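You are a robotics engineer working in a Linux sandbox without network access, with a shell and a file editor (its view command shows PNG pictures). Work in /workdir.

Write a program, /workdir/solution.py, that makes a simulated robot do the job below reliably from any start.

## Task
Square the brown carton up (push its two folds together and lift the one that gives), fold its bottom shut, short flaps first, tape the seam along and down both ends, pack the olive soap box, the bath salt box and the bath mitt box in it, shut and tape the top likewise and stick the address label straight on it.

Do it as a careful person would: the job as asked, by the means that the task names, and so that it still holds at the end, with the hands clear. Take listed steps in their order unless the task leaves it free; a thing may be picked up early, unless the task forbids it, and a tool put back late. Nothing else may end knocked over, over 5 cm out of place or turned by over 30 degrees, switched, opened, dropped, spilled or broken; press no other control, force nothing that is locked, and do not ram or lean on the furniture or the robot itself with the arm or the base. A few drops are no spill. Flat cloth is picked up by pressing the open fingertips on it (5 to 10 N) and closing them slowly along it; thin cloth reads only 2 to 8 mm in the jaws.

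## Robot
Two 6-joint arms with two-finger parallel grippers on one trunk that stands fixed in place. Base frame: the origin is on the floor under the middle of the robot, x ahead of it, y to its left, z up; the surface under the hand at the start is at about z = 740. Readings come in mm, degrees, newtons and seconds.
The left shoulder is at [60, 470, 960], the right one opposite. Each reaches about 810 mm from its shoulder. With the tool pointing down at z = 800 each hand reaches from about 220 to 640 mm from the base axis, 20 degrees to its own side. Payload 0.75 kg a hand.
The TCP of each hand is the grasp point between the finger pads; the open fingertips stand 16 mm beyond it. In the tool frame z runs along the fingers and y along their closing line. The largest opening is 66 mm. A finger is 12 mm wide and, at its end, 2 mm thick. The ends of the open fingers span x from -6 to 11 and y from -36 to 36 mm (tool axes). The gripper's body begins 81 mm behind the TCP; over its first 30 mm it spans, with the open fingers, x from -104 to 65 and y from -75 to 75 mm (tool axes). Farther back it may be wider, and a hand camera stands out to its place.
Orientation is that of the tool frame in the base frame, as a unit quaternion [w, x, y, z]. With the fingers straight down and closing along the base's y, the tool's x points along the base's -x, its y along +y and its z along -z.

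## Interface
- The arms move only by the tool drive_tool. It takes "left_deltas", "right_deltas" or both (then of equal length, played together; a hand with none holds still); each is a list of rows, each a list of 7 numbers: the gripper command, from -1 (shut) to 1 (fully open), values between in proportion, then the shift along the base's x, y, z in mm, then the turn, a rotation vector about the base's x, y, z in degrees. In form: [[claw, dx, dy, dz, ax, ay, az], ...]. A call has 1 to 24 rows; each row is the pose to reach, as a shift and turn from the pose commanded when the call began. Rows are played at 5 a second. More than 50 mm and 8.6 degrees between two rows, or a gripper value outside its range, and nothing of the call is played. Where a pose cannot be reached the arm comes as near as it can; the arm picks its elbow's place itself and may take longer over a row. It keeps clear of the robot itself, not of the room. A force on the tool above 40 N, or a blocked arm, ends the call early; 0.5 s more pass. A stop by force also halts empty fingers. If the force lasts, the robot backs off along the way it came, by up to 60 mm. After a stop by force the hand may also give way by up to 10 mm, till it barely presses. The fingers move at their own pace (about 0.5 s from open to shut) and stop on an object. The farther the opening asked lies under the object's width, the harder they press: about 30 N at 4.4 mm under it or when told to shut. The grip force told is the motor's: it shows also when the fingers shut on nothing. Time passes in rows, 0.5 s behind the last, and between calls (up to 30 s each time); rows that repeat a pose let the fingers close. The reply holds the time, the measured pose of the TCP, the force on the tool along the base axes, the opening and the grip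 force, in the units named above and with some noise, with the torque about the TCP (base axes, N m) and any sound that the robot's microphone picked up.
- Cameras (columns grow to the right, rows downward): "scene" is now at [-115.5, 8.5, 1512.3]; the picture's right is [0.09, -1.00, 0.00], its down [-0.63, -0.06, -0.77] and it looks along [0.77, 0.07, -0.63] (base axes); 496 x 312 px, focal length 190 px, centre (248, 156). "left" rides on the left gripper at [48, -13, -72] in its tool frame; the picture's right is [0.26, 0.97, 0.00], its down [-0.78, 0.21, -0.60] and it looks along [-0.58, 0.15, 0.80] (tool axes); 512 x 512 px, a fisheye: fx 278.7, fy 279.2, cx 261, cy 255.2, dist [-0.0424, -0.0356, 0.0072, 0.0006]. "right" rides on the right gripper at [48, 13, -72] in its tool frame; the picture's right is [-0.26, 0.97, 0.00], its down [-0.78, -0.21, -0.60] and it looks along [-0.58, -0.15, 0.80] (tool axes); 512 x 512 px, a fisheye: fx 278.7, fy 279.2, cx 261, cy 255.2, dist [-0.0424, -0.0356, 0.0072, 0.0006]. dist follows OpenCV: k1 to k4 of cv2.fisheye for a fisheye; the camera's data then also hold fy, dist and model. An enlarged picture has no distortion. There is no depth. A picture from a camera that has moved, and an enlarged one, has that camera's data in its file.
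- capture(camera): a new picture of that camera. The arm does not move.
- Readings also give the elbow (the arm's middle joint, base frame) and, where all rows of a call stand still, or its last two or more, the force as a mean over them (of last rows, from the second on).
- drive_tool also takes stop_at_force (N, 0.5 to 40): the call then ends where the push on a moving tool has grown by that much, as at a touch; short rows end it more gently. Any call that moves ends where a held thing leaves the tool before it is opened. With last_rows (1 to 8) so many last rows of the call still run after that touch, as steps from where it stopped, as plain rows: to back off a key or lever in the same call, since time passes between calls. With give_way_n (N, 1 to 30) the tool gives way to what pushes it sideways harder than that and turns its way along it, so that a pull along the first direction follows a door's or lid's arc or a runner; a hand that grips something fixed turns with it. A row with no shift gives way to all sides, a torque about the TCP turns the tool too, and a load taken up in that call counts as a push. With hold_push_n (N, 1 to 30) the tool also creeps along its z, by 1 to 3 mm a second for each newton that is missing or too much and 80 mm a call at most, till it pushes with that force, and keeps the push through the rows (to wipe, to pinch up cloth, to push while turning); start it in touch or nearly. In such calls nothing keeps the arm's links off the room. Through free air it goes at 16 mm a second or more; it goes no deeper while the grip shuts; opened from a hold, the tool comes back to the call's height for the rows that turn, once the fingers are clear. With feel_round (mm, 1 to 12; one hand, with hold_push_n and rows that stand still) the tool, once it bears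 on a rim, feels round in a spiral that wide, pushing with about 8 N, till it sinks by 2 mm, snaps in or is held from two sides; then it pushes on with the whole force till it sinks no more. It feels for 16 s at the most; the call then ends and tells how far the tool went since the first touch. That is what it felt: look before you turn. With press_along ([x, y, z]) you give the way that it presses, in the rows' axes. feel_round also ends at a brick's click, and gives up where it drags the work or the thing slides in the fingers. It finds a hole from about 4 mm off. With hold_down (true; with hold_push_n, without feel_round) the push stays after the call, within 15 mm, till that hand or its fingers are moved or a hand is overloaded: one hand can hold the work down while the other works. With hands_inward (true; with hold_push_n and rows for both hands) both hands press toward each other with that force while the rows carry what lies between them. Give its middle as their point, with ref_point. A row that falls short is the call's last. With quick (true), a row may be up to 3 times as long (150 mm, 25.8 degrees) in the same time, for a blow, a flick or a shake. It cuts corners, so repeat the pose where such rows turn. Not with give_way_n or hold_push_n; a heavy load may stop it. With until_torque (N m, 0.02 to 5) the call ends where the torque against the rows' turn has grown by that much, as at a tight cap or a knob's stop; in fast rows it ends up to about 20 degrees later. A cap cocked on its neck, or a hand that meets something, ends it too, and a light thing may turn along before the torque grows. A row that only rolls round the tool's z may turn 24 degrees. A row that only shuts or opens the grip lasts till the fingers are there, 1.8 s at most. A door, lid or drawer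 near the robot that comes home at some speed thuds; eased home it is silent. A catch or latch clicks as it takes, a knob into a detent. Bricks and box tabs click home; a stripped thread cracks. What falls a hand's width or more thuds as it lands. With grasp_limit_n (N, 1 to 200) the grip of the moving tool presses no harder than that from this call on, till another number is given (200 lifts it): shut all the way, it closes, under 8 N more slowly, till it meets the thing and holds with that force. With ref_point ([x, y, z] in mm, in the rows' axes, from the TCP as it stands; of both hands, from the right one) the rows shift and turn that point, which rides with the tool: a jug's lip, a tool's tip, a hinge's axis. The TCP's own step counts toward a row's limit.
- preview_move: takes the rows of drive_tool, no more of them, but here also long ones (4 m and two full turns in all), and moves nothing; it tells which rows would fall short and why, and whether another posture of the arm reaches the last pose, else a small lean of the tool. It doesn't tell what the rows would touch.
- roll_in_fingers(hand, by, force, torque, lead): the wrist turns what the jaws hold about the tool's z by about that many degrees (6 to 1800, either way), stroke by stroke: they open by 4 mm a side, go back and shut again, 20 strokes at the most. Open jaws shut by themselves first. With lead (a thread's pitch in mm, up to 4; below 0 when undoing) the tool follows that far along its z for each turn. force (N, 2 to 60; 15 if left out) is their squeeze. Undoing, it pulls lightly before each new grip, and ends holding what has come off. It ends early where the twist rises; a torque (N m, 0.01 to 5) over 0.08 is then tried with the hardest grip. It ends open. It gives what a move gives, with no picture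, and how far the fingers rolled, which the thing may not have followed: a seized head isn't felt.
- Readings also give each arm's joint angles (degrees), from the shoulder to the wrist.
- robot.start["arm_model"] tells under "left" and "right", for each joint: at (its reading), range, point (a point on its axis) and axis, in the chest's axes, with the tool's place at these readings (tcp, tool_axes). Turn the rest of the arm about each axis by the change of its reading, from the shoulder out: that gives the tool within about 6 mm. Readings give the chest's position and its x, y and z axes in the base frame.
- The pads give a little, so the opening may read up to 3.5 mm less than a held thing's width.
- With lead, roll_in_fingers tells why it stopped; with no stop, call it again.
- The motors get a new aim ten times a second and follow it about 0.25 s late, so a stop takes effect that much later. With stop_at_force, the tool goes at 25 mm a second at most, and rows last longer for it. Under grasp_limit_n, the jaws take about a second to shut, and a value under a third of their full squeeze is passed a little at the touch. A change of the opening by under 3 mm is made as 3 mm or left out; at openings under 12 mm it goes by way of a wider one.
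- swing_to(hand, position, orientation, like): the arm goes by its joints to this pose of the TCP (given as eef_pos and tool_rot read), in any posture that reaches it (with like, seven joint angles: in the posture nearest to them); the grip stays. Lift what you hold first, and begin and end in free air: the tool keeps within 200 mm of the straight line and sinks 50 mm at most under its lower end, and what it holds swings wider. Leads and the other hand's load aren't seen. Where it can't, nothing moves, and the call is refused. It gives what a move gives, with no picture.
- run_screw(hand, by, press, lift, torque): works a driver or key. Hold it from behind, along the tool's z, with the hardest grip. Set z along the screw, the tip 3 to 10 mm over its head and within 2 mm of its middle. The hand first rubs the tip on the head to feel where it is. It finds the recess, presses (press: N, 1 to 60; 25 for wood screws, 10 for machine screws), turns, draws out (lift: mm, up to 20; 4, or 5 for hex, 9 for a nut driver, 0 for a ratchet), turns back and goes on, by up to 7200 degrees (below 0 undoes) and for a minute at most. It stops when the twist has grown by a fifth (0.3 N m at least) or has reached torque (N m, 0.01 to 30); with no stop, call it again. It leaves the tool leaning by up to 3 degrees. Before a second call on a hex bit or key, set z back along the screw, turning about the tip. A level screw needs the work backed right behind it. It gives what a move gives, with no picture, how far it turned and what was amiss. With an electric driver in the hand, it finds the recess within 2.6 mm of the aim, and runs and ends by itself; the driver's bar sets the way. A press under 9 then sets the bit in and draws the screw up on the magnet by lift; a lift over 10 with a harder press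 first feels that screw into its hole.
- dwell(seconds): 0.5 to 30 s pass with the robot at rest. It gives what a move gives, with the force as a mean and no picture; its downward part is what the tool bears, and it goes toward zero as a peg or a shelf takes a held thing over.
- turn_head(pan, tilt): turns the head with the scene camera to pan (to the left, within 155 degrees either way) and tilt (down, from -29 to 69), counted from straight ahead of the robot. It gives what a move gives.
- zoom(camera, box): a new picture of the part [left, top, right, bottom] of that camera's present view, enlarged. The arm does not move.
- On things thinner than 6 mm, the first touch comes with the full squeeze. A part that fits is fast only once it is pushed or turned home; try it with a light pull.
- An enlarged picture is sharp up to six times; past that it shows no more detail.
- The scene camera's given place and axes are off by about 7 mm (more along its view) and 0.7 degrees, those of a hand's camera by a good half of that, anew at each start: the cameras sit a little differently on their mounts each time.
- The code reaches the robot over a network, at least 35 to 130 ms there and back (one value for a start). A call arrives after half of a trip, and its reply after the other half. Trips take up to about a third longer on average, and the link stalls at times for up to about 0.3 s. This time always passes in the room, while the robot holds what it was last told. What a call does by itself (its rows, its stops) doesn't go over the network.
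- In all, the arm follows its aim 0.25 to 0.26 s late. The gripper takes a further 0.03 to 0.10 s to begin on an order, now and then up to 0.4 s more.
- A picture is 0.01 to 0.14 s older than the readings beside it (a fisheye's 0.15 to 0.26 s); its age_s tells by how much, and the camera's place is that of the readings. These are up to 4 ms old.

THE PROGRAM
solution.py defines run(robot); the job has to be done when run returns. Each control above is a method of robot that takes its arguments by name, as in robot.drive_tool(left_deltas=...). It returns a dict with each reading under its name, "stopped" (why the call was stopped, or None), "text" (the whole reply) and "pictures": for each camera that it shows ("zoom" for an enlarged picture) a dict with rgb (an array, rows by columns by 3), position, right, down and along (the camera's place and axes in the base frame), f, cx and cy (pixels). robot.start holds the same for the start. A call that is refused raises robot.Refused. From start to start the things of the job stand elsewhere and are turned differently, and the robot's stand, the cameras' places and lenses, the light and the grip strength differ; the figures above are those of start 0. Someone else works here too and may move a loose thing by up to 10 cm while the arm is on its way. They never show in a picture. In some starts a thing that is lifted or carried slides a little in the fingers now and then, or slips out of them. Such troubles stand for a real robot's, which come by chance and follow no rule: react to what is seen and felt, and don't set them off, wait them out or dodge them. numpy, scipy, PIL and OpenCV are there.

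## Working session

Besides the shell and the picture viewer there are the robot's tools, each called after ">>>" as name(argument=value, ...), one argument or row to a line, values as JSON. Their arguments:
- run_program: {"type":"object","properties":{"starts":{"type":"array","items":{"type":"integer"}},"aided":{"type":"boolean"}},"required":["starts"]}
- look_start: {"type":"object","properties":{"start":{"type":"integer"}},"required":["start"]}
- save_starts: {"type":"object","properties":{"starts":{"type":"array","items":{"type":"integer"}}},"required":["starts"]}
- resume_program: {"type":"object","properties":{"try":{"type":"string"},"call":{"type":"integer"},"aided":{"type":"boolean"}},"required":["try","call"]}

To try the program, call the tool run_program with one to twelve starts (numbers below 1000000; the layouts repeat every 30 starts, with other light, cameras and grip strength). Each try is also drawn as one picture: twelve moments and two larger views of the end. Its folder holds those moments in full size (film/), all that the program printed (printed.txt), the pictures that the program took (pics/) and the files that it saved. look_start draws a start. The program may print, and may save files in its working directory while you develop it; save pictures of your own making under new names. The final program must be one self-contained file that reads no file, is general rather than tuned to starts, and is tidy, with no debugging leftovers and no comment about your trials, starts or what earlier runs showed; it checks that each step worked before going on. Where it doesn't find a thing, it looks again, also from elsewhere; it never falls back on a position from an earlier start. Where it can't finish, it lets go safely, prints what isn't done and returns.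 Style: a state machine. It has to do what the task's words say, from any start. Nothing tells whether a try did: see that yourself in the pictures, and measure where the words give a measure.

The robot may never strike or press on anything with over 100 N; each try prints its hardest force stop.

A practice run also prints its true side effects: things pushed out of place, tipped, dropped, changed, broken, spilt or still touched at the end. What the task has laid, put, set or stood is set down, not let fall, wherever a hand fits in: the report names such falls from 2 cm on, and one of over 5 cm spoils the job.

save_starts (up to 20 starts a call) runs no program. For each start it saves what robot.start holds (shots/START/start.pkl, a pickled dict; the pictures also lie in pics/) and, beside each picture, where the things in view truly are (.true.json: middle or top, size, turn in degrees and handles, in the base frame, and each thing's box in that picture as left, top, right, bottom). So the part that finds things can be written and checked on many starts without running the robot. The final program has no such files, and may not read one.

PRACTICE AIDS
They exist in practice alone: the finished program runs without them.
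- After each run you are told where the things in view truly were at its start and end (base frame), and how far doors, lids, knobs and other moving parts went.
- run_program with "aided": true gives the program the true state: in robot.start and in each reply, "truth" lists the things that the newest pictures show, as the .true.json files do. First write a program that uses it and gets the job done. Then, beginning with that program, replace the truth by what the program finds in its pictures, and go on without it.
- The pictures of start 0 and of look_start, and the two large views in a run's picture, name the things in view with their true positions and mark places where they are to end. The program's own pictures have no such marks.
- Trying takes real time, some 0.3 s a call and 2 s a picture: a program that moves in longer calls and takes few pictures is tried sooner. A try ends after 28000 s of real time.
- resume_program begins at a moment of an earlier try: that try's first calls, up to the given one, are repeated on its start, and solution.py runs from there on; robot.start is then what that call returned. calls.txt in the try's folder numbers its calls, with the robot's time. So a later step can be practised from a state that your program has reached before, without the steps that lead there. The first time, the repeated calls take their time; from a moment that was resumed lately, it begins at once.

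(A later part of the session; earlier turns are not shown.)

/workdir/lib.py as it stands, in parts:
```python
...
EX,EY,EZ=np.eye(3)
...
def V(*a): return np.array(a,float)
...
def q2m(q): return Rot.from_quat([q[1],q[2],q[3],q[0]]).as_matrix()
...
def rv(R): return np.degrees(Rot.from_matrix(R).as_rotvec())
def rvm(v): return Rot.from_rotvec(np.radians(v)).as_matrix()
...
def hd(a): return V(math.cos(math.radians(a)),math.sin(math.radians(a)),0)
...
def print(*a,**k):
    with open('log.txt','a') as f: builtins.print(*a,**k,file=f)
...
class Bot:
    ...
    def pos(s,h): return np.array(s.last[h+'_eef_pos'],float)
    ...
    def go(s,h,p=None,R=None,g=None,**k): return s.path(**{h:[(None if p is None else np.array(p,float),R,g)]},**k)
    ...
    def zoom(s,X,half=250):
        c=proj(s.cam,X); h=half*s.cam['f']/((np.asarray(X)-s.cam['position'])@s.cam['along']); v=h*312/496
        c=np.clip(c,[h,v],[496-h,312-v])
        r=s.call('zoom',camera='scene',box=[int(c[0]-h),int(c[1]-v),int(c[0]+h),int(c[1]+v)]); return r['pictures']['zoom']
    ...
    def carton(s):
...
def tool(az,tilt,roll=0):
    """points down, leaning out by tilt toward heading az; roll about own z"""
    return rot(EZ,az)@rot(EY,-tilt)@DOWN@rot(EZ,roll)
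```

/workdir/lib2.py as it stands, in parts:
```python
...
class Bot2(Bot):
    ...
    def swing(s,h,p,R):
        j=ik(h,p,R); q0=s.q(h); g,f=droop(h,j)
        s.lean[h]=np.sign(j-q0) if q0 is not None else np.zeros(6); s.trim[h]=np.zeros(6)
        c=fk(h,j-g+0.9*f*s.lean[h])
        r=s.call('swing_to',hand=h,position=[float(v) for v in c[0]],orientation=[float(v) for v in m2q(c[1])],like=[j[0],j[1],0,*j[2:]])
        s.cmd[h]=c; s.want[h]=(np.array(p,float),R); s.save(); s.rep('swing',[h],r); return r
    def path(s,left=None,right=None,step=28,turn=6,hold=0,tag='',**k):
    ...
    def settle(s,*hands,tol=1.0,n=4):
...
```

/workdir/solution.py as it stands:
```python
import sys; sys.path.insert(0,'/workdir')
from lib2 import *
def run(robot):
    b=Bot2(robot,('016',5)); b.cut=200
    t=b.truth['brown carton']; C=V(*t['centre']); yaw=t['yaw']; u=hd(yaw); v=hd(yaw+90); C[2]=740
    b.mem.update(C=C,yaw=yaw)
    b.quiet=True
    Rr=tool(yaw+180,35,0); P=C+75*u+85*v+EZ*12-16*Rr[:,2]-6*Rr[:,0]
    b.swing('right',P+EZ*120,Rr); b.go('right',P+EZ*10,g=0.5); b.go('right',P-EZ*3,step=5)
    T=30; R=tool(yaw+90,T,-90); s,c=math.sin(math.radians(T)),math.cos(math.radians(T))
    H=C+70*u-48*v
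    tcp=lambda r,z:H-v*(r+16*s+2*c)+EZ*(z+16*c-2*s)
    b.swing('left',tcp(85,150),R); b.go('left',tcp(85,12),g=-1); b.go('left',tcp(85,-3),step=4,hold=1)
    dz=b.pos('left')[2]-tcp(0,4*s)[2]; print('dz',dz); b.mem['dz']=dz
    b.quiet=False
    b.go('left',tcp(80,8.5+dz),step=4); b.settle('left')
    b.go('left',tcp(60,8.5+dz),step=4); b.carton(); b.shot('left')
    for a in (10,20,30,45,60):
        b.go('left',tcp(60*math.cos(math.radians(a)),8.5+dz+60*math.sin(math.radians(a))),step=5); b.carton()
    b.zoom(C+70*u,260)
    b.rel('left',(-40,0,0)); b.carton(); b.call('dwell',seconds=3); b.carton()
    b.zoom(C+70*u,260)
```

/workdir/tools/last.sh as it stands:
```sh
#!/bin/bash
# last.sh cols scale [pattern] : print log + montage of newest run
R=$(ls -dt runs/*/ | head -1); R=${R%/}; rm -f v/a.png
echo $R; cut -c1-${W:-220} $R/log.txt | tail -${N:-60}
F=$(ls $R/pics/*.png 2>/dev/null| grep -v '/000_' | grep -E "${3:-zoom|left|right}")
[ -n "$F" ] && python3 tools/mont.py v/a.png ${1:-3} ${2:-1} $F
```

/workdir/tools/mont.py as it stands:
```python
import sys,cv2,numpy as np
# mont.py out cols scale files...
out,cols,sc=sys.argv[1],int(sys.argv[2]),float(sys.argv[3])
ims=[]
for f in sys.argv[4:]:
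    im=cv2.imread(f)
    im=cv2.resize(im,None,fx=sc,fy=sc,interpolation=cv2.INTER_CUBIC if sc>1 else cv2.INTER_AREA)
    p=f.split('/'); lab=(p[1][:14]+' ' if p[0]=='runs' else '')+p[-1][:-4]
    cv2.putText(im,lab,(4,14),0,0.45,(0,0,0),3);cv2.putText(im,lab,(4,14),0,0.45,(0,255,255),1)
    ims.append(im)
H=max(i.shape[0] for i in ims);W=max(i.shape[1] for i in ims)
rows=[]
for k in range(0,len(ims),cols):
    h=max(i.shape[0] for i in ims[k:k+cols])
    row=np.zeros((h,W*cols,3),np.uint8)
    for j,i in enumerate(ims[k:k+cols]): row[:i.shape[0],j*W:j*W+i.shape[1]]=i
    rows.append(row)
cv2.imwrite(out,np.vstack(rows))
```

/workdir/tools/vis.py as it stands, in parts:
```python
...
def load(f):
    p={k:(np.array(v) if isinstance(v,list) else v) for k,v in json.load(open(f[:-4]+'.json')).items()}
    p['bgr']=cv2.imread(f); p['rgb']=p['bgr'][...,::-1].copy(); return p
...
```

View /workdir/v/a.png

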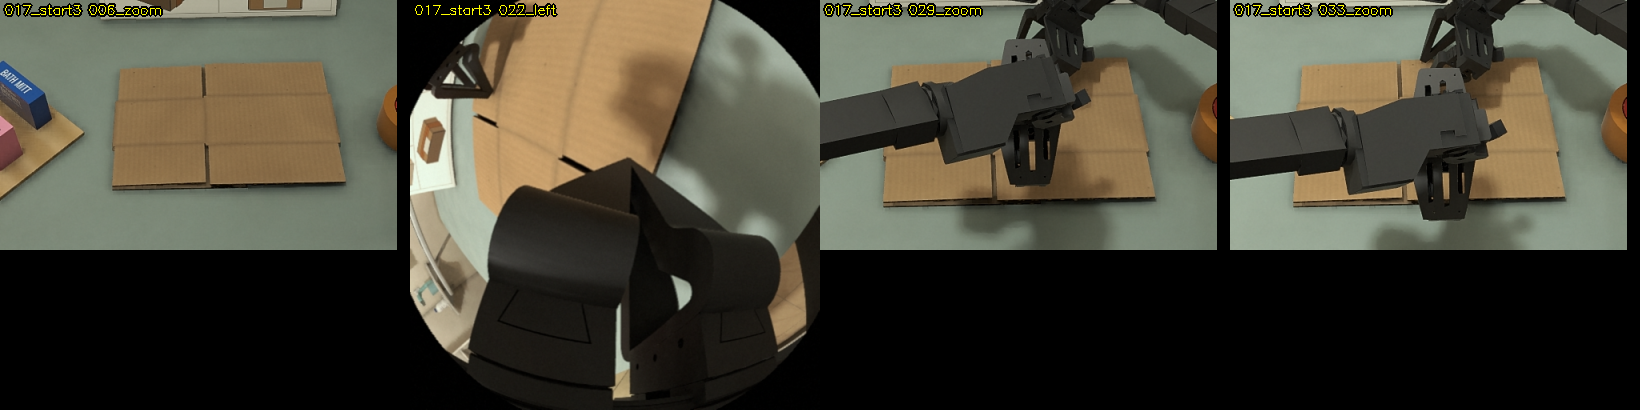

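```bash
cd /workdir && cat > tools/dry.py <<'E'
"""kinematic dry run of solution.py: dry.py [start]"""
import sys,os,pickle,runpy,glob,json; sys.path.insert(0,'/workdir')
import lib2,lib,numpy as np,builtins
os.makedirs('/tmp/dry',exist_ok=True); os.chdir('/tmp/dry'); open('log.txt','w').close()
st=pickle.load(open(f'/workdir/shots/{sys.argv[1] if len(sys.argv)>1 else 3}/start.pkl','rb'))
d=json.load(open(glob.glob(f'/workdir/shots/{sys.argv[1] if len(sys.argv)>1 else 3}/pics/*scene.true.json')[0])); st['truth']=d if isinstance(d,list) else d['things']
class M:
    start=st
    class Refused(Exception): pass
    def __getattr__(s,n):
        def f(**k):
            if n=='drive_tool':
                for key in ('left_deltas','right_deltas'):
                    p=np.zeros(7)
                    for r in k.get(key,[]):
                        if np.linalg.norm(np.array(r[1:4])-p[1:4])>50 or np.linalg.norm(lib.rv(lib.rvm(r[4:])@lib.rvm(p[4:]).T))>(24 if k.get('quick') else 8.6): builtins.print('ROW TOO LONG',key,np.round(np.array(r)-p,1))
                        p=np.array(r)
            r=dict(st,text='',stopped=None,truth=[]); r['pictures']=dict(st['pictures'],zoom=st['pictures']['scene']); return r
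        return f
lib2.Bot2.pos=lambda s,h:s.want[h][0] if h in s.want else np.array(s.last[h+'_eef_pos'])
lib2.Bot2.ori=lambda s,h:s.want[h][1] if h in s.want else lib.q2m(s.last[h+'_tool_rot'])
lib2.Bot2.save=lambda s:None
try: runpy.run_path('/workdir/solution.py')['run'](M())
finally:
    L=open('log.txt').read().split('\n')
    for i,l in enumerate(L):
        if '!' in l or 'DRY' in l: builtins.print(l,'<-',L[min(i+1,len(L)-1)][:70])
    builtins.print('dry done',len(L))
E
sed -i "s/R=tool(yaw+90,T,-90)/R=tool(yaw+90,T,90)/; s/Rr=tool(yaw+180,35,0); P=C+75\*u+85\*v/Rr=tool(yaw+165,40,0); P=C+75*u+80*v/" solution.py; python3 tools/dry.py 3
```

```text
dry done 18
```

>>> resume_program(
  try="016_start3",
  call=5,
  aided=true,
)

```text
start 3: the program ran to its end; ended at 32 s after 19 calls; force stops 0; side effects: parcel back top is still touched; picture: runs/018_start3/film.png
truly, at the start (base frame, mm): olive soap box middle [395.0, 375.0, 776.0], turned -132.0 degrees; brown carton inside top [439.0, 23.0, 813.0], turned -89.0 degrees; bath salt box middle [426.0, 293.0, 781.0], turned -132.0 degrees; bath mitt box middle [507.0, 267.0, 779.0], turned -132.0 degrees; address label middle [475.0, -552.0, 815.0], turned -69.0 degrees; brown carton back bottom flap middle [400.0, -118.0, 751.0], turned to 0.0 degrees (shut 90.0, open 0.0); brown carton back wall middle [484.0, -116.0, 751.0], turned to 178.0 degrees (shut 90.0, open 0.0); brown carton front bottom flap middle [397.0, 22.0, 742.0], turned to 0.0 degrees (shut 90.0, open 0.0); brown carton left bottom flap middle [400.0, 52.0, 748.0], turned to 0.0 degrees (shut 90.0, open 0.0); brown carton left wall middle [480.0, 54.0, 748.0], turned to 2.0 degrees (shut 90.0, open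 0.0); brown carton back top flap middle [568.0, -114.0, 751.0], turned to 0.0 degrees (shut 90.0, open 0.0); red tape gun middle [432.0, -338.0, 769.0], turned -8.0 degrees; gift board middle [439.0, 308.0, 744.0], turned -132.0 degrees; brown carton front top flap middle [565.0, 26.0, 742.0], turned to 0.0 degrees (shut 90.0, open 0.0); brown carton left top flap middle [560.0, 56.0, 748.0], turned to 0.0 degrees (shut 90.0, open 0.0)
truly, at the end (base frame, mm): brown carton middle [487.0, 23.0, 742.0], turned -88.0 degrees; brown carton inside top [445.0, 22.0, 814.0], turned -88.0 degrees; bath salt box middle [426.0, 293.0, 781.0], turned -132.0 degrees; bath mitt box middle [507.0, 267.0, 779.0], turned -132.0 degrees; address label middle [475.0, -552.0, 815.0], turned -69.0 degrees; brown carton back top flap middle [575.0, -115.0, 751.0], turned to -0.6 degrees (shut 90.0, open 0.0); brown carton front top flap middle [571.0, 25.0, 742.0], turned to 1.1 degrees (shut 90.0, open 0.0); brown carton back wall middle [491.0, -117.0, 751.0], turned to 178.0 degrees (shut 90.0, open 0.0); brown carton back bottom flap middle [407.0, -120.0, 751.0], turned to -0.2 degrees (shut 90.0, open 0.0); brown carton left top flap middle [566.0, 55.0, 749.0], turned to -0.8 degrees (shut 90.0, open 0.0); brown carton front bottom flap middle [403.0, 20.0, 742.0], turned to 0.3 degrees (shut 90.0, open 0.0); brown carton left bottom flap middle [406.0, 51.0, 748.0], turned to 0.1 degrees (shut 90.0, open 0.0); brown carton left wall middle [486.0, 53.0, 748.0], turned to 2.0 degrees (shut 90.0, open 0.0); brown carton right bottom flap middle [412.0, -150.0, 744.0], turned to 0.3 degrees (shut 90.0, open 0.0); carton leaflet middle [820.0, -39.0, 873.0], turned -88.0 degrees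; red tape gun middle [432.0, -338.0, 769.0], turned -8.0 degrees
truly, parts that move: brown carton back bottom flap turns from 90 (shut) to 0 (open) degrees: 0 at the start, -9 to 0.1 on the way, -0.2 at the end; brown carton back wall turns from 90 (shut) to 0 (open) degrees: 178 at the start, 178 to 178 on the way, 178 at the end; brown carton front bottom flap turns from 90 (shut) to 0 (open) degrees: 0 at the start, 0 to 0.3 on the way, 0.3 at the end; brown carton left bottom flap turns from 90 (shut) to 0 (open) degrees: 0 at the start, 0 to 0.1 on the way, 0.1 at the end; brown carton left wall turns from 90 (shut) to 0 (open) degrees: 2 at the start, 2 to 2 on the way, 2 at the end; brown carton back top flap turns from 90 (shut) to 0 (open) degrees: 0 at the start, -4.7 to 0.6 on the way, -0.6 at the end; brown carton front top flap turns from 90 (shut) to 0 (open) degrees: 0 at the start, 0 to 5.5 on the way, 1.1 at the end; brown carton left top flap turns from 90 (shut) to 0 (open) degrees: 0 at the start, -4.8 to 0 on the way, -0.8 at the end
```

```bash
cd /workdir && tools/last.sh 3 1 '0[1-9]._'
```

```text
runs/018_start3
dz -1.6564064605510112
[12]  L p(344,-48,758) e(-1.0,0.4,-1.4) F(0,0,-6) w0 
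[13] settle L p(344,-48,759) e(-0.1,0.1,-0.5) F(0,1,-5) w0 
[14]  L p(359,-50,760) e(-5.9,-2.3,0.2) F(-6,15,3) w0 
   T[14] LW=2 C(482,24,742) yaw=-88 tilt=0
[16]  L p(359,-50,766) e(-6.4,-2.2,-4.5) F(1,-4,-8) w0 
   T[16] BBF=-1 LW=2 C(482,24,744) yaw=-88 tilt=1
[17]  L p(360,-50,775) e(-8.0,-2.5,-4.9) F(0,-4,-7) w0 
   T[17] BBF=-3 LW=2 BTF=-1 FTF=2 LTF=-1 C(482,24,747) yaw=-88 tilt=3
[18]  L p(362,-52,783) e(-10.9,-4.0,-6.4) F(-2,-2,-7) w0 
   T[18] BBF=-5 LW=2 BTF=-2 FTF=3 LTF=-2 C(483,23,749) yaw=-88 tilt=5
[19]  L p(365,-54,795) e(-17.1,-6.4,-7.5) F(-3,-1,-8) w0 
   T[19] BBF=-7 LW=2 BTF=-4 FTF=4 LTF=-4 C(484,22,752) yaw=-87 tilt=8
[20]  L p(371,-59,807) e(-23.6,-11.2,-4.6) F(-11,15,1) w0 
   T[20] BBF=-9 LW=2 BTF=-5 FTF=6 LTF=-5 C(486,19,756) yaw=-86 tilt=10
[22]  L p(353,-48,812) e(-1.8,-0.8,-0.2) F(6,-17,-5) w0 
   T[22] LW=2 BTF=-1 FTF=1 LTF=-1 C(487,23,742) yaw=-88 tilt=0
   T[23] LW=2 FTF=1 LTF=-1 C(487,23,742) yaw=-88 tilt=0
```

View /workdir/v/a.png

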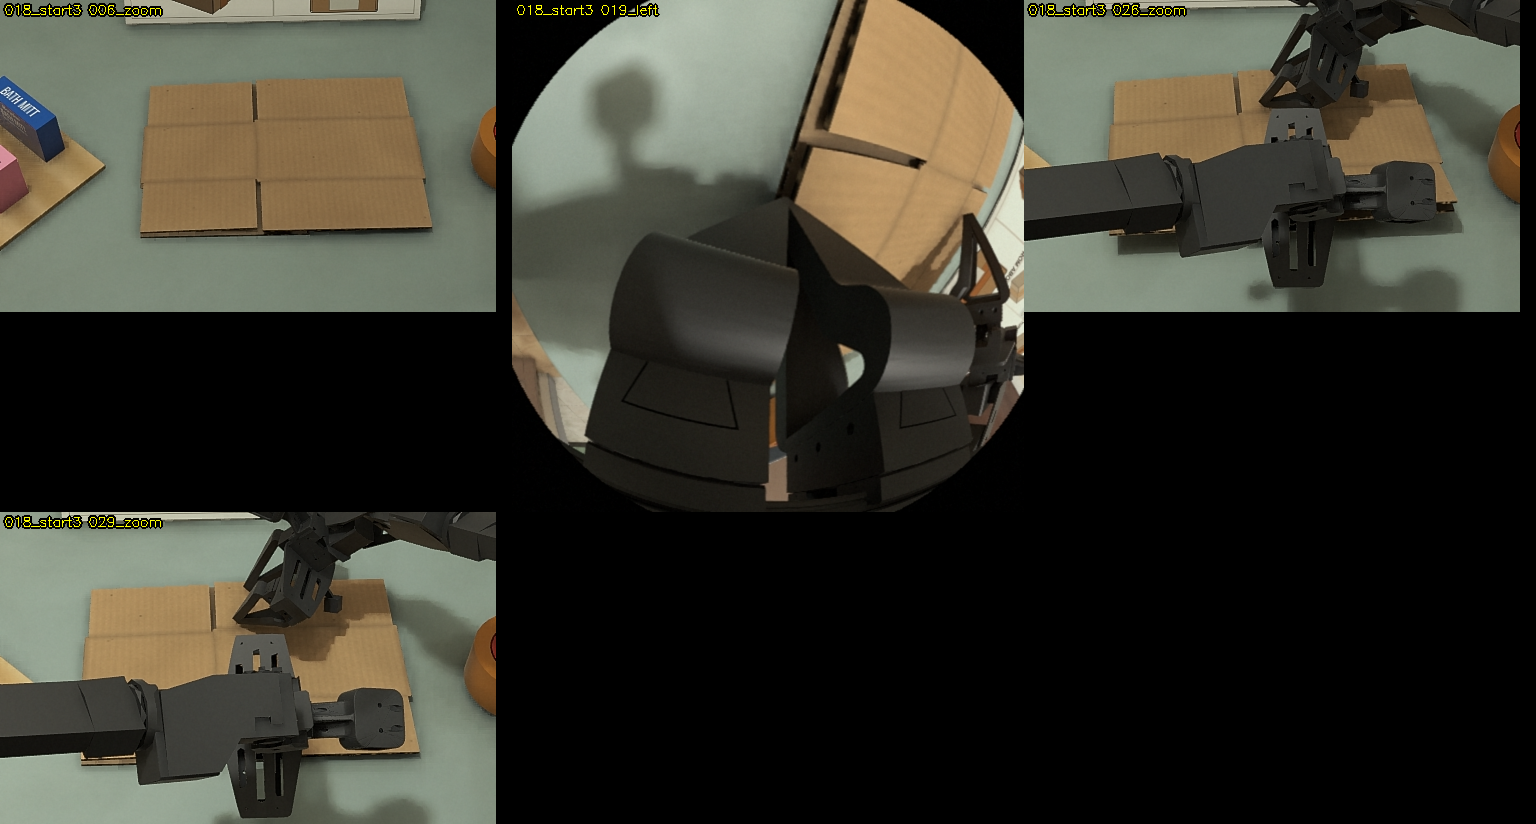

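```bash
cd /workdir
cat > solution.py <<'E'
import sys; sys.path.insert(0,'/workdir')
from lib2 import *
def run(robot):
    b=Bot2(robot,('016',5)); b.cut=200
    t=b.truth['brown carton']; C=V(*t['centre']); yaw=t['yaw']; u=hd(yaw); v=hd(yaw+90); C[2]=740
    b.mem.update(C=C,yaw=yaw)
    b.quiet=True
    Rl=tool(yaw,30,0); P=C+10*u-0*v+EZ*11-16*Rl[:,2]-6*Rl[:,0]
    b.swing('left',P+EZ*120,Rl); b.go('left',P+EZ*10); b.go('left',P-EZ*6,step=5); print(b.last['left_force'])
    h='right'; T=30; R=tool(yaw+90,T,90); s,c=math.sin(math.radians(T)),math.cos(math.radians(T))
    H=C+110*u-48*v
    tcp=lambda r,z:H-v*(r+16*s+2*c)+EZ*(z+16*c-2*s)
    b.swing(h,tcp(85,150),R); b.go(h,tcp(85,12),g=-1); b.go(h,tcp(85,-3),step=4,hold=1)
    dz=b.pos(h)[2]-tcp(0,4*s)[2]; print('dz',dz); b.mem['dz']=dz
    b.go(h,tcp(80,9+dz),step=4); b.settle(h)
    b.quiet=False
    arc=lambda a,r=58:tcp(r*math.cos(math.radians(a)),9+dz+r*math.sin(math.radians(a)))
    b.go(h,arc(0),step=4); b.carton()
    for a in (15,30,45,60):
        b.go(h,arc(a),step=5); b.carton()
    b.zoom(C+70*u,260)
    b.quiet=True
    for a in (75,90,110,130):
        b.go(h,arc(a,55),step=8); b.carton()
        b.path(right=[(arc(x,50),None) for x in np.arange(a-15,14,-15)]); b.carton()
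        b.path(right=[(arc(x,55),None) for x in np.arange(30,a,15)])
    b.zoom(C+70*u,260)
E
python3 tools/dry.py 3
```

```text
   ! margin right -4.8 <- dz -5.0
   ! margin right -1.5 <- [15]  R p(375,-88,786) e(0.0,0.0,0.0) F(0,0,0) w66 
   ! margin right -4.9 <- [16]  R p(384,-88,798) e(0.0,0.0,0.0) F(0,0,0) w66 
   ! margin right -4.3 <- [17]  R p(396,-87,807) e(0.0,0.0,0.0) F(0,0,0) w66 
   ! margin right -0.3 <-    T[19]
   ! margin right -5.0 <-    T[20]
   ! margin right -4.9 <-    ! margin right -0.4
   ! margin right -0.4 <-    T[22]
   ! margin right -5.0 <-    T[23]
   ! margin right -4.9 <-    T[25]
   ! margin right -4.0 <-    T[26]
   ! margin right -4.9 <-    T[28]
   ! margin right -4.1 <-    T[29]
   ! margin right -4.9 <- 
dry done 35
```

>>> resume_program(
  try="016_start3",
  call=5,
  aided=true,
)

```text
start 3: the program crashed; ended at 26 s after 10 calls; force stops 0; side effects: parcel left is still touched; picture: runs/019_start3/film.png
truly, at the start (base frame, mm): olive soap box middle [395.0, 375.0, 776.0], turned -132.0 degrees; brown carton inside top [439.0, 23.0, 813.0], turned -89.0 degrees; bath salt box middle [426.0, 293.0, 781.0], turned -132.0 degrees; bath mitt box middle [507.0, 267.0, 779.0], turned -132.0 degrees; address label middle [475.0, -552.0, 815.0], turned -69.0 degrees; brown carton back bottom flap middle [400.0, -118.0, 751.0], turned to 0.0 degrees (shut 90.0, open 0.0); brown carton back wall middle [484.0, -116.0, 751.0], turned to 178.0 degrees (shut 90.0, open 0.0); brown carton front bottom flap middle [397.0, 22.0, 742.0], turned to 0.0 degrees (shut 90.0, open 0.0); brown carton left bottom flap middle [400.0, 52.0, 748.0], turned to 0.0 degrees (shut 90.0, open 0.0); brown carton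 left wall middle [480.0, 54.0, 748.0], turned to 2.0 degrees (shut 90.0, open 0.0); brown carton back top flap middle [568.0, -114.0, 751.0], turned to 0.0 degrees (shut 90.0, open 0.0); red tape gun middle [432.0, -338.0, 769.0], turned -8.0 degrees; gift board middle [439.0, 308.0, 744.0], turned -132.0 degrees; brown carton front top flap middle [565.0, 26.0, 742.0], turned to 0.0 degrees (shut 90.0, open 0.0); brown carton left top flap middle [560.0, 56.0, 748.0], turned to 0.0 degrees (shut 90.0, open 0.0)
truly, at the end (base frame, mm): brown carton middle [483.0, 22.0, 742.0], turned -89.0 degrees; olive soap box middle [395.0, 375.0, 776.0], turned -132.0 degrees; brown carton inside top [441.0, 21.0, 813.0], turned -89.0 degrees; bath salt box middle [426.0, 293.0, 781.0], turned -132.0 degrees; bath mitt box middle [507.0, 267.0, 779.0], turned -132.0 degrees; address label middle [475.0, -552.0, 815.0], turned -69.0 degrees; brown carton left wall middle [482.0, 52.0, 748.0], turned to 2.0 degrees (shut 90.0, open 0.0); brown carton front bottom flap middle [399.0, 20.0, 742.0], turned to 0.0 degrees (shut 90.0, open 0.0); brown carton front top flap middle [567.0, 23.0, 742.0], turned to 0.0 degrees (shut 90.0, open 0.0); brown carton left bottom flap middle [403.0, 50.0, 748.0], turned to 0.0 degrees (shut 90.0, open 0.0); brown carton left top flap middle [562.0, 53.0, 748.0], turned to 0.0 degrees (shut 90.0, open 0.0); brown carton back wall middle [486.0, -118.0, 751.0], turned to 178.0 degrees (shut 90.0, open 0.0); brown carton back bottom flap middle [402.0, -120.0, 751.0], turned to 0.0 degrees (shut 90.0, open 0.0); brown carton back top flap middle [570.0, -117.0, 751.0], turned to 0.0 degrees (shut 90.0, open 0.0); brown carton right bottom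 flap middle [406.0, -150.0, 744.0], turned to -0.0 degrees (shut 90.0, open 0.0); gift board middle [439.0, 308.0, 744.0], turned -132.0 degrees
truly, parts that move: brown carton back bottom flap turns from 90 (shut) to 0 (open) degrees: 0 at the start, 0 to 0 on the way, 0 at the end; brown carton back wall turns from 90 (shut) to 0 (open) degrees: 178 at the start, 178 to 178 on the way, 178 at the end; brown carton front bottom flap turns from 90 (shut) to 0 (open) degrees: 0 at the start, 0 to 0 on the way, 0 at the end; brown carton left bottom flap turns from 90 (shut) to 0 (open) degrees: 0 at the start, 0 to 0 on the way, 0 at the end; brown carton left wall turns from 90 (shut) to 0 (open) degrees: 2 at the start, 2 to 2 on the way, 2 at the end; brown carton back top flap turns from 90 (shut) to 0 (open) degrees: 0 at the start, 0 to 0 on the way, 0 at the end; brown carton front top flap turns from 90 (shut) to 0 (open) degrees: 0 at the start, 0 to 0 on the way, 0 at the end; brown carton left top flap turns from 90 (shut) to 0 (open) degrees: 0 at the start, 0 to 0 on the way, 0 at the end
Traceback (most recent call last):
  File "solution.py", line 15, in run
    b.go(h,tcp(80,9+dz),step=4); b.settle(h)
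                                 ~~~~~~~~^^^
  File "/workdir/lib2.py", line 91, in settle
    s.path(**{h:[(None,None)] for h in todo},tag='settle')
    ~~~~~~^^^^^^^^^^^^^^^^^^^^^^^^^^^^^^^^^^^^^^^^^^^^^^^^
  File "/workdir/lib2.py", line 66, in path
    r=s.call('drive_tool',**arg,**k); e=min(a+24,N)-1
  File "/workdir/lib.py", line 73, in call
    r=getattr(s.r,name)(**k); s.n+=1; s.note(r)
Refused: row 1 steps farther than a row can; nothing moved
```

```bash
cd /workdir && tools/last.sh 3 1 '0[1-9]._'
```

```text
runs/019_start3
[-10.3, 9.3, 6.8]
   ! margin right -4.8
[10]  R p(339,-87,877) e(-1.1,1.8,112.2) F(0,1,4) w0 right hand out of reach, approached as far as the arm can: row 2 (row 2: joint 6 at its end (1 is at the shoulder); short by 29.0 mm and 0.0 degrees)
dz 108.24359353944897
   ! margin right -4.7
   ! margin right -1.5
   ! margin right -1.5
```

View /workdir/v/a.png

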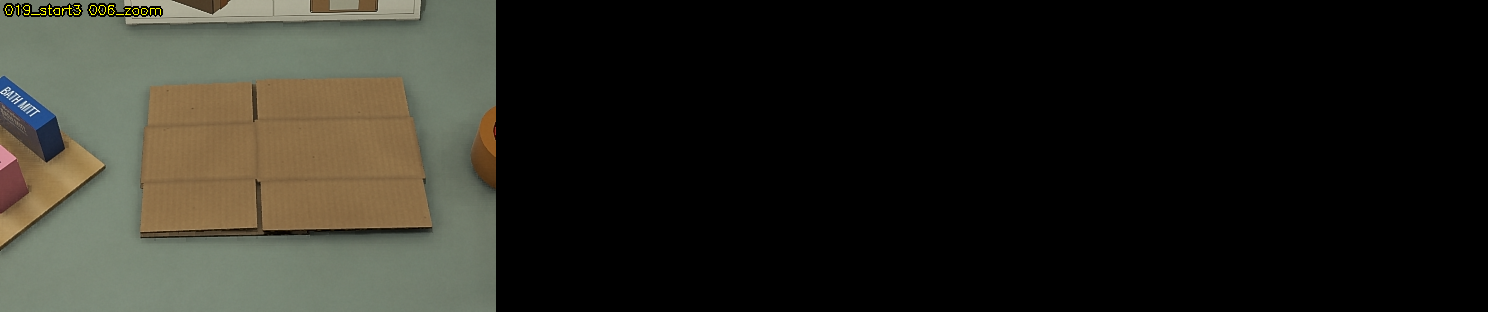

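```bash
cd /workdir && sed -i "s/R=tool(yaw+90,T,90)/R=tool(yaw+90,T,0)/; s/r+16\*s+2\*c/r+16*s+6*c/; s/z+16\*c-2\*s/z+16*c-6*s/; s/tcp(0,4\*s)/tcp(0,12*s)/; s/tcp(85,-3)/tcp(85,1)/; s/tcp(85,12)/tcp(85,16)/; s/H=C+110\*u/H=C+120*u/; s/9+dz/10+dz/g" solution.py; python3 tools/dry.py 3
```

```text
dry done 21
```

>>> resume_program(
  try="016_start3",
  call=5,
  aided=true,
)

```text
start 3: the program ran to its end; ended at 44 s after 27 calls; force stops 0; side effects: parcel left is still touched; picture: runs/020_start3/film.png
truly, at the start (base frame, mm): olive soap box middle [395.0, 375.0, 776.0], turned -132.0 degrees; brown carton inside top [439.0, 23.0, 813.0], turned -89.0 degrees; bath salt box middle [426.0, 293.0, 781.0], turned -132.0 degrees; bath mitt box middle [507.0, 267.0, 779.0], turned -132.0 degrees; address label middle [475.0, -552.0, 815.0], turned -69.0 degrees; brown carton back bottom flap middle [400.0, -118.0, 751.0], turned to 0.0 degrees (shut 90.0, open 0.0); brown carton back wall middle [484.0, -116.0, 751.0], turned to 178.0 degrees (shut 90.0, open 0.0); brown carton front bottom flap middle [397.0, 22.0, 742.0], turned to 0.0 degrees (shut 90.0, open 0.0); brown carton left bottom flap middle [400.0, 52.0, 748.0], turned to 0.0 degrees (shut 90.0, open 0.0); brown carton left wall middle [480.0, 54.0, 748.0], turned to 2.0 degrees (shut 90.0, open 0.0); brown carton back top flap middle [568.0, -114.0, 751.0], turned to 0.0 degrees (shut 90.0, open 0.0); red tape gun middle [432.0, -338.0, 769.0], turned -8.0 degrees; gift board middle [439.0, 308.0, 744.0], turned -132.0 degrees; brown carton front top flap middle [565.0, 26.0, 742.0], turned to 0.0 degrees (shut 90.0, open 0.0); brown carton left top flap middle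 [560.0, 56.0, 748.0], turned to 0.0 degrees (shut 90.0, open 0.0)
truly, at the end (base frame, mm): brown carton middle [486.0, 23.0, 742.0], turned -86.0 degrees; olive soap box middle [395.0, 375.0, 776.0], turned -132.0 degrees; brown carton inside top [444.0, 20.0, 813.0], turned -86.0 degrees; bath salt box middle [426.0, 293.0, 781.0], turned -132.0 degrees; bath mitt box middle [507.0, 267.0, 779.0], turned -132.0 degrees; address label middle [475.0, -552.0, 815.0], turned -69.0 degrees; brown carton left wall middle [484.0, 53.0, 748.0], turned to 2.0 degrees (shut 90.0, open 0.0); brown carton back bottom flap middle [414.0, -123.0, 751.0], turned to 0.0 degrees (shut 90.0, open 0.0); brown carton back wall middle [497.0, -116.0, 751.0], turned to 178.0 degrees (shut 90.0, open 0.0); brown carton front bottom flap middle [403.0, 17.0, 742.0], turned to 0.0 degrees (shut 90.0, open 0.0); brown carton right bottom flap middle [420.0, -152.0, 744.0], turned to -0.0 degrees (shut 90.0, open 0.0); brown carton left bottom flap middle [404.0, 47.0, 748.0], turned to 0.0 degrees (shut 90.0, open 0.0); brown carton front top flap middle [570.0, 30.0, 742.0], turned to 0.0 degrees (shut 90.0, open 0.0); brown carton left top flap middle [564.0, 60.0, 748.0], turned to 0.0 degrees (shut 90.0, open 0.0); brown carton back top flap middle [581.0, -110.0, 751.0], turned to 0.0 degrees (shut 90.0, open 0.0); red tape gun middle [432.0, -338.0, 769.0], turned -8.0 degrees
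truly, parts that move: brown carton back bottom flap turns from 90 (shut) to 0 (open) degrees: 0 at the start, 0 to 0 on the way, 0 at the end; brown carton back wall turns from 90 (shut) to 0 (open) degrees: 178 at the start, 178 to 178 on the way, 178 at the end; brown carton front bottom flap turns from 90 (shut) to 0 (open) degrees: 0 at the start, 0 to 0 on the way, 0 at the end; brown carton left bottom flap turns from 90 (shut) to 0 (open) degrees: 0 at the start, 0 to 0 on the way, 0 at the end; brown carton left wall turns from 90 (shut) to 0 (open) degrees: 2 at the start, 2 to 2 on the way, 2 at the end; brown carton back top flap turns from 90 (shut) to 0 (open) degrees: 0 at the start, 0 to 0 on the way, 0 at the end; brown carton front top flap turns from 90 (shut) to 0 (open) degrees: 0 at the start, 0 to 0 on the way, 0 at the end; brown carton left top flap turns from 90 (shut) to 0 (open) degrees: 0 at the start, 0 to 0 on the way, 0 at the end
```

```bash
cd /workdir && tools/last.sh 3 1 '0[1-9]._'
```

```text
runs/020_start3
[-10.2, 9.5, 7.1]
dz 1.3435935394489888
[14]  R p(362,-96,764) e(-2.4,2.6,1.7) F(-5,-6,3) w0 
   T[14] LW=2 C(486,24,742) yaw=-86 tilt=0
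[15]  R p(366,-98,777) e(0.5,-0.3,-0.0) F(0,0,-6) w0 
   T[15] LW=2 C(486,24,742) yaw=-86 tilt=0
[16]  R p(371,-98,792) e(-0.6,-0.5,0.5) F(0,-1,-6) w0 
   T[16] LW=2 C(486,24,742) yaw=-86 tilt=0
[17]  R p(380,-98,803) e(-0.4,-0.3,-0.3) F(0,1,-6) w0 
   T[17] LW=2 C(486,24,742) yaw=-86 tilt=0
[18]  R p(393,-98,812) e(-0.1,-0.4,0.1) F(1,1,-6) w0 
   T[18] LW=2 C(486,24,742) yaw=-86 tilt=0
   T[20] LW=2 C(486,24,742) yaw=-86 tilt=0
   T[21] LW=2 C(486,24,742) yaw=-86 tilt=0
   T[23] LW=2 C(486,24,742) yaw=-86 tilt=0
   T[24] LW=2 C(486,24,742) yaw=-86 tilt=0
   T[26] LW=2 C(486,23,742) yaw=-86 tilt=0
   T[27] LW=2 C(486,23,742) yaw=-86 tilt=0
   T[29] LW=2 C(486,23,742) yaw=-86 tilt=0
   T[30] LW=2 C(486,23,742) yaw=-86 tilt=0
```

View /workdir/v/a.png

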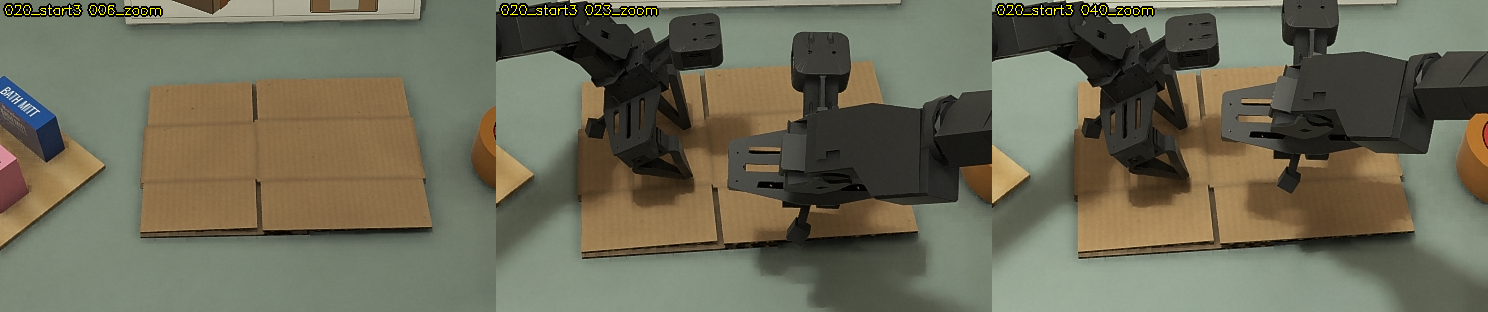

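```bash
cd /workdir && cat > solution.py <<'E'
import sys; sys.path.insert(0,'/workdir')
from lib2 import *
def run(robot):
    b=Bot2(robot,('016',5)); b.cut=200
    t=b.truth['brown carton']; C=V(*t['centre']); yaw=t['yaw']; u=hd(yaw); v=hd(yaw+90); C[2]=740
    b.mem.update(C=C,yaw=yaw)
    b.quiet=True
    Rl=tool(yaw+170,42,-90); P=C+70*u+12*v+EZ*13-16*Rl[:,2]; print('DRY',Rl[:,0])
    b.swing('right',P+EZ*120,Rl); b.go('right',P+EZ*10,g=-1); b.go('right',P-EZ*6,step=5); print(b.last['right_force'])
    h='left'; T=30; R=tool(yaw+90,T,0); s,c=math.sin(math.radians(T)),math.cos(math.radians(T))
    H=C+66*u-48*v
    tcp=lambda r,z:H-v*(r+16*s+6*c)+EZ*(z+16*c-6*s)
    b.swing(h,tcp(85,150),R); b.go(h,tcp(85,16),g=-1); b.go(h,tcp(85,1),step=4,hold=1)
    dz=b.pos(h)[2]-tcp(0,12*s)[2]; print('dz',dz); b.mem['dz']=dz
    b.go(h,tcp(80,10+dz),step=4); b.settle(h)
    b.quiet=False
    arc=lambda a,r=56:tcp(r*math.cos(math.radians(a)),10+dz+r*math.sin(math.radians(a)))
    b.go(h,arc(0),step=4); b.carton()
    for a in (15,30,45,60):
        b.go(h,arc(a),step=5); b.carton()
    b.zoom(C+70*u,260)
    b.quiet=True
    for a in (75,90,110):
        b.go(h,arc(a,55),step=8); b.carton()
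        b.path(left=[(arc(x,50),None) for x in np.arange(a-15,29,-15)]); b.carton()
        b.path(left=[(arc(x,55),None) for x in np.arange(30,a,15)])
    b.zoom(C+70*u,260)
E
python3 tools/dry.py 3
```

```text
DRY [ 1.  -0.2 -0. ] <-    ! margin right -3.1
   ! margin right -3.1 <-    ! margin right -2.0
   ! margin right -2.0 <- [0.1, -0.2, 0.2]
dry done 22
```

```bash
cd /workdir && sed -i "s/tool(yaw+170,42,-90)/tool(yaw+170,42,90)/" solution.py; python3 tools/dry.py 3
```

```text
DRY [-1.   0.2 -0. ] <- [0.1, -0.2, 0.2]
dry done 20
```

>>> resume_program(
  try="016_start3",
  call=5,
  aided=true,
)

```text
start 3: the program ran to its end; ended at 40 s after 27 calls; force stops 0; side effects: parcel back is still touched; picture: runs/021_start3/film.png
truly, at the start (base frame, mm): olive soap box middle [395.0, 375.0, 776.0], turned -132.0 degrees; brown carton inside top [439.0, 23.0, 813.0], turned -89.0 degrees; bath salt box middle [426.0, 293.0, 781.0], turned -132.0 degrees; bath mitt box middle [507.0, 267.0, 779.0], turned -132.0 degrees; address label middle [475.0, -552.0, 815.0], turned -69.0 degrees; brown carton back bottom flap middle [400.0, -118.0, 751.0], turned to 0.0 degrees (shut 90.0, open 0.0); brown carton back wall middle [484.0, -116.0, 751.0], turned to 178.0 degrees (shut 90.0, open 0.0); brown carton front bottom flap middle [397.0, 22.0, 742.0], turned to 0.0 degrees (shut 90.0, open 0.0); brown carton left bottom flap middle [400.0, 52.0, 748.0], turned to 0.0 degrees (shut 90.0, open 0.0); brown carton left wall middle [480.0, 54.0, 748.0], turned to 2.0 degrees (shut 90.0, open 0.0); brown carton back top flap middle [568.0, -114.0, 751.0], turned to 0.0 degrees (shut 90.0, open 0.0); red tape gun middle [432.0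, -338.0, 769.0], turned -8.0 degrees; gift board middle [439.0, 308.0, 744.0], turned -132.0 degrees; brown carton front top flap middle [565.0, 26.0, 742.0], turned to 0.0 degrees (shut 90.0, open 0.0); brown carton left top flap middle [560.0, 56.0, 748.0], turned to 0.0 degrees (shut 90.0, open 0.0)
truly, at the end (base frame, mm): brown carton middle [483.0, 24.0, 742.0], turned -89.0 degrees; olive soap box middle [395.0, 375.0, 776.0], turned -132.0 degrees; brown carton inside top [441.0, 24.0, 813.0], turned -89.0 degrees; bath salt box middle [426.0, 293.0, 781.0], turned -132.0 degrees; bath mitt box middle [507.0, 267.0, 779.0], turned -132.0 degrees; address label middle [475.0, -552.0, 815.0], turned -69.0 degrees; brown carton back wall middle [486.0, -115.0, 751.0], turned to 178.0 degrees (shut 90.0, open 0.0); brown carton back top flap middle [570.0, -113.0, 751.0], turned to 0.0 degrees (shut 90.0, open 0.0); brown carton back bottom flap middle [403.0, -117.0, 750.0], turned to 0.3 degrees (shut 90.0, open 0.0); brown carton front bottom flap middle [399.0, 23.0, 742.0], turned to 0.0 degrees (shut 90.0, open 0.0); brown carton left wall middle [483.0, 55.0, 748.0], turned to 2.0 degrees (shut 90.0, open 0.0); brown carton left bottom flap middle [403.0, 53.0, 748.0], turned to 0.0 degrees (shut 90.0, open 0.0); brown carton left top flap middle [562.0, 56.0, 748.0], turned to 0.0 degrees (shut 90.0, open 0.0); brown carton right bottom flap middle [407.0, -147.0, 744.0], turned to -0.0 degrees (shut 90.0, open 0.0); red tape gun middle [432.0, -338.0, 769.0], turned -8.0 degrees; carton leaflet middle [820.0, -39.0, 873.0], turned -88.0 degrees
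truly, parts that move: brown carton back bottom flap turns from 90 (shut) to 0 (open) degrees: 0 at the start, 0 to 0.3 on the way, 0.3 at the end; brown carton back wall turns from 90 (shut) to 0 (open) degrees: 178 at the start, 178 to 178 on the way, 178 at the end; brown carton front bottom flap turns from 90 (shut) to 0 (open) degrees: 0 at the start, 0 to 0 on the way, 0 at the end; brown carton left bottom flap turns from 90 (shut) to 0 (open) degrees: 0 at the start, 0 to 0 on the way, 0 at the end; brown carton left wall turns from 90 (shut) to 0 (open) degrees: 2 at the start, 2 to 2 on the way, 2 at the end; brown carton back top flap turns from 90 (shut) to 0 (open) degrees: 0 at the start, 0 to 0 on the way, 0 at the end; brown carton front top flap turns from 90 (shut) to 0 (open) degrees: 0 at the start, 0 to 0 on the way, 0 at the end; brown carton left top flap turns from 90 (shut) to 0 (open) degrees: 0 at the start, 0 to 0 on the way, 0 at the end
```

```bash
cd /workdir && tools/last.sh 3 1 '0[1-9]._'
```

```text
runs/021_start3
DRY [-1.   0.2 -0. ]
[-7.0, -5.0, 6.3]
dz 0.2435935394489661
[17]  L p(356,-49,762) e(-8.5,-5.3,0.9) F(-7,13,3) w0 
   T[17] LW=2 C(482,24,742) yaw=-89 tilt=0
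[18]  L p(369,-45,776) e(1.9,-0.7,0.6) F(2,-2,-6) w0 
   T[18] LW=2 C(483,24,742) yaw=-89 tilt=0
[19]  L p(372,-45,788) e(-0.5,-1.1,-1.0) F(0,1,-6) w0 
   T[19] LW=2 C(483,24,742) yaw=-89 tilt=0
[20]  L p(381,-44,800) e(-0.6,-0.3,-0.6) F(1,-1,-6) w0 
   T[20] LW=2 C(483,24,742) yaw=-89 tilt=0
[21]  L p(392,-44,811) e(-1.0,-0.2,1.1) F(-6,14,1) w0 
   T[21] LW=2 C(483,24,742) yaw=-89 tilt=0
   T[23] LW=2
   T[24] LW=2
   T[26] LW=2
   T[27] LW=2
   T[29] LW=2
   T[30] LW=2
```

View /workdir/v/a.png

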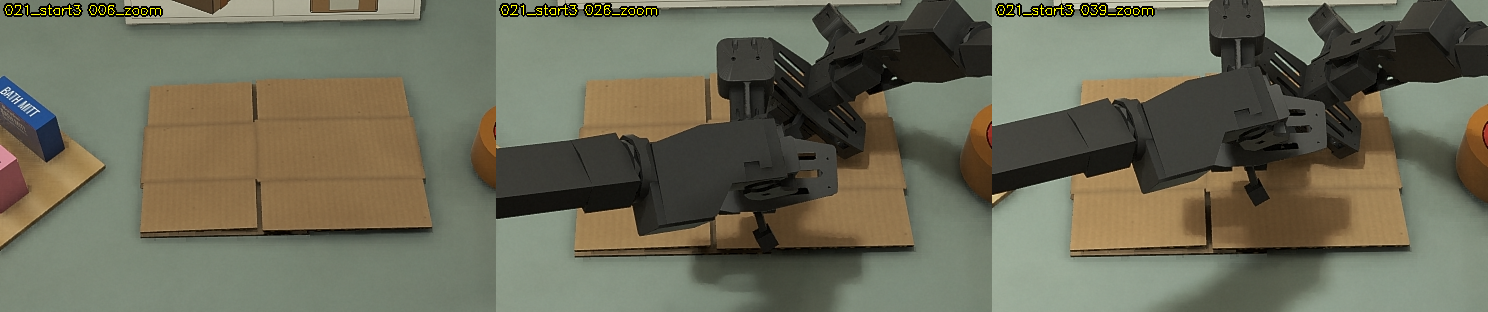

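```bash
cd /workdir && sed -i "s/R=tool(yaw+90,T,0)/R=tool(yaw+90,T,90)/; s/r+16\*s+6\*c/r+16*s+2*c/; s/z+16\*c-6\*s/z+16*c-2*s/; s/tcp(0,12\*s)/tcp(0,4*s)/; s/tcp(85,1)/tcp(85,-3)/; s/tcp(85,16)/tcp(85,12)/; s/10+dz/8+dz/g; s/tool(yaw+170,42,90)/tool(yaw+170,45,0)/; s/P=C+70\*u+12\*v+EZ\*13-16\*Rl\[:,2\]/P=C+70*u+12*v+EZ*13-16*Rl[:,2]-6*Rl[:,0]/" solution.py; python3 tools/dry.py 3
```

```text
DRY [-0.1 -0.7 -0.7] <- [0.1, -0.2, 0.2]
dry done 20
```

>>> resume_program(
  try="016_start3",
  call=5,
  aided=true,
)

```text
start 3: the program ran to its end; ended at 41 s after 27 calls; force stops 0; side effects: parcel back is still touched; picture: runs/022_start3/film.png
truly, at the start (base frame, mm): olive soap box middle [395.0, 375.0, 776.0], turned -132.0 degrees; brown carton inside top [439.0, 23.0, 813.0], turned -89.0 degrees; bath salt box middle [426.0, 293.0, 781.0], turned -132.0 degrees; bath mitt box middle [507.0, 267.0, 779.0], turned -132.0 degrees; address label middle [475.0, -552.0, 815.0], turned -69.0 degrees; brown carton back bottom flap middle [400.0, -118.0, 751.0], turned to 0.0 degrees (shut 90.0, open 0.0); brown carton back wall middle [484.0, -116.0, 751.0], turned to 178.0 degrees (shut 90.0, open 0.0); brown carton front bottom flap middle [397.0, 22.0, 742.0], turned to 0.0 degrees (shut 90.0, open 0.0); brown carton left bottom flap middle [400.0, 52.0, 748.0], turned to 0.0 degrees (shut 90.0, open 0.0); brown carton left wall middle [480.0, 54.0, 748.0], turned to 2.0 degrees (shut 90.0, open 0.0); brown carton back top flap middle [568.0, -114.0, 751.0], turned to 0.0 degrees (shut 90.0, open 0.0); red tape gun middle [432.0, -338.0, 769.0], turned -8.0 degrees; gift board middle [439.0, 308.0, 744.0], turned -132.0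 degrees; brown carton front top flap middle [565.0, 26.0, 742.0], turned to 0.0 degrees (shut 90.0, open 0.0); brown carton left top flap middle [560.0, 56.0, 748.0], turned to 0.0 degrees (shut 90.0, open 0.0)
truly, at the end (base frame, mm): brown carton middle [489.0, 24.0, 742.0], turned -89.0 degrees; olive soap box middle [395.0, 375.0, 776.0], turned -132.0 degrees; brown carton inside top [447.0, 23.0, 813.0], turned -89.0 degrees; bath salt box middle [426.0, 293.0, 781.0], turned -132.0 degrees; bath mitt box middle [507.0, 267.0, 779.0], turned -132.0 degrees; address label middle [475.0, -552.0, 815.0], turned -69.0 degrees; brown carton back wall middle [492.0, -116.0, 751.0], turned to 178.0 degrees (shut 90.0, open 0.0); brown carton back top flap middle [576.0, -114.0, 751.0], turned to 0.0 degrees (shut 90.0, open 0.0); brown carton front bottom flap middle [406.0, 22.0, 742.0], turned to 0.0 degrees (shut 90.0, open 0.0); brown carton back bottom flap middle [409.0, -118.0, 751.0], turned to -0.8 degrees (shut 90.0, open 0.0); brown carton left wall middle [489.0, 54.0, 748.0], turned to 2.0 degrees (shut 90.0, open 0.0); brown carton left bottom flap middle [409.0, 53.0, 748.0], turned to 0.0 degrees (shut 90.0, open 0.0); brown carton left top flap middle [569.0, 56.0, 748.0], turned to 0.0 degrees (shut 90.0, open 0.0); brown carton right bottom flap middle [413.0, -148.0, 744.0], turned to -0.0 degrees (shut 90.0, open 0.0); red tape gun middle [432.0, -338.0, 769.0], turned -8.0 degrees; carton leaflet middle [820.0, -39.0, 873.0], turned -88.0 degrees
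truly, parts that move: brown carton back bottom flap turns from 90 (shut) to 0 (open) degrees: 0 at the start, -0.8 to 0 on the way, -0.8 at the end; brown carton back wall turns from 90 (shut) to 0 (open) degrees: 178 at the start, 178 to 178 on the way, 178 at the end; brown carton front bottom flap turns from 90 (shut) to 0 (open) degrees: 0 at the start, 0 to 0 on the way, 0 at the end; brown carton left bottom flap turns from 90 (shut) to 0 (open) degrees: 0 at the start, 0 to 0 on the way, 0 at the end; brown carton left wall turns from 90 (shut) to 0 (open) degrees: 2 at the start, 2 to 2 on the way, 2 at the end; brown carton back top flap turns from 90 (shut) to 0 (open) degrees: 0 at the start, 0 to 0 on the way, 0 at the end; brown carton front top flap turns from 90 (shut) to 0 (open) degrees: 0 at the start, 0 to 0.2 on the way, 0.2 at the end; brown carton left top flap turns from 90 (shut) to 0 (open) degrees: 0 at the start, 0 to 0 on the way, 0 at the end
```

```bash
cd /workdir && tools/last.sh 3 1 '0[1-9]._'
```

```text
runs/022_start3
DRY [-0.1 -0.7 -0.7]
[-5.2, -3.3, 5.2]
dz -1.6564064605510112
[17]  L p(364,-46,760) e(-4.6,-2.3,1.2) F(-6,14,4) w0 
   T[17] LW=2 C(487,24,742) yaw=-89 tilt=0
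[18]  L p(371,-44,775) e(1.0,0.2,1.0) F(2,-1,-5) w0 
   T[18] BBF=-1 LW=2 C(489,24,742) yaw=-89 tilt=0
[19]  L p(375,-44,787) e(-0.6,-0.1,-0.4) F(0,-1,-5) w0 
   T[19] BBF=-1 LW=2 C(489,24,742) yaw=-89 tilt=0
[20]  L p(383,-43,798) e(-1.4,0.7,-0.8) F(0,0,-6) w0 
   T[20] BBF=-1 LW=2 C(489,24,742) yaw=-89 tilt=0
[21]  L p(395,-42,807) e(-1.8,1.2,-0.8) F(-5,11,0) w0 
   T[21] BBF=-1 LW=2 C(489,24,742) yaw=-89 tilt=0
   T[23] BBF=-1 LW=2
   T[24] BBF=-1 LW=2
   T[26] BBF=-1 LW=2
   T[27] BBF=-1 LW=2
   T[29] BBF=-1 LW=2
   T[30] BBF=-1 LW=2
```

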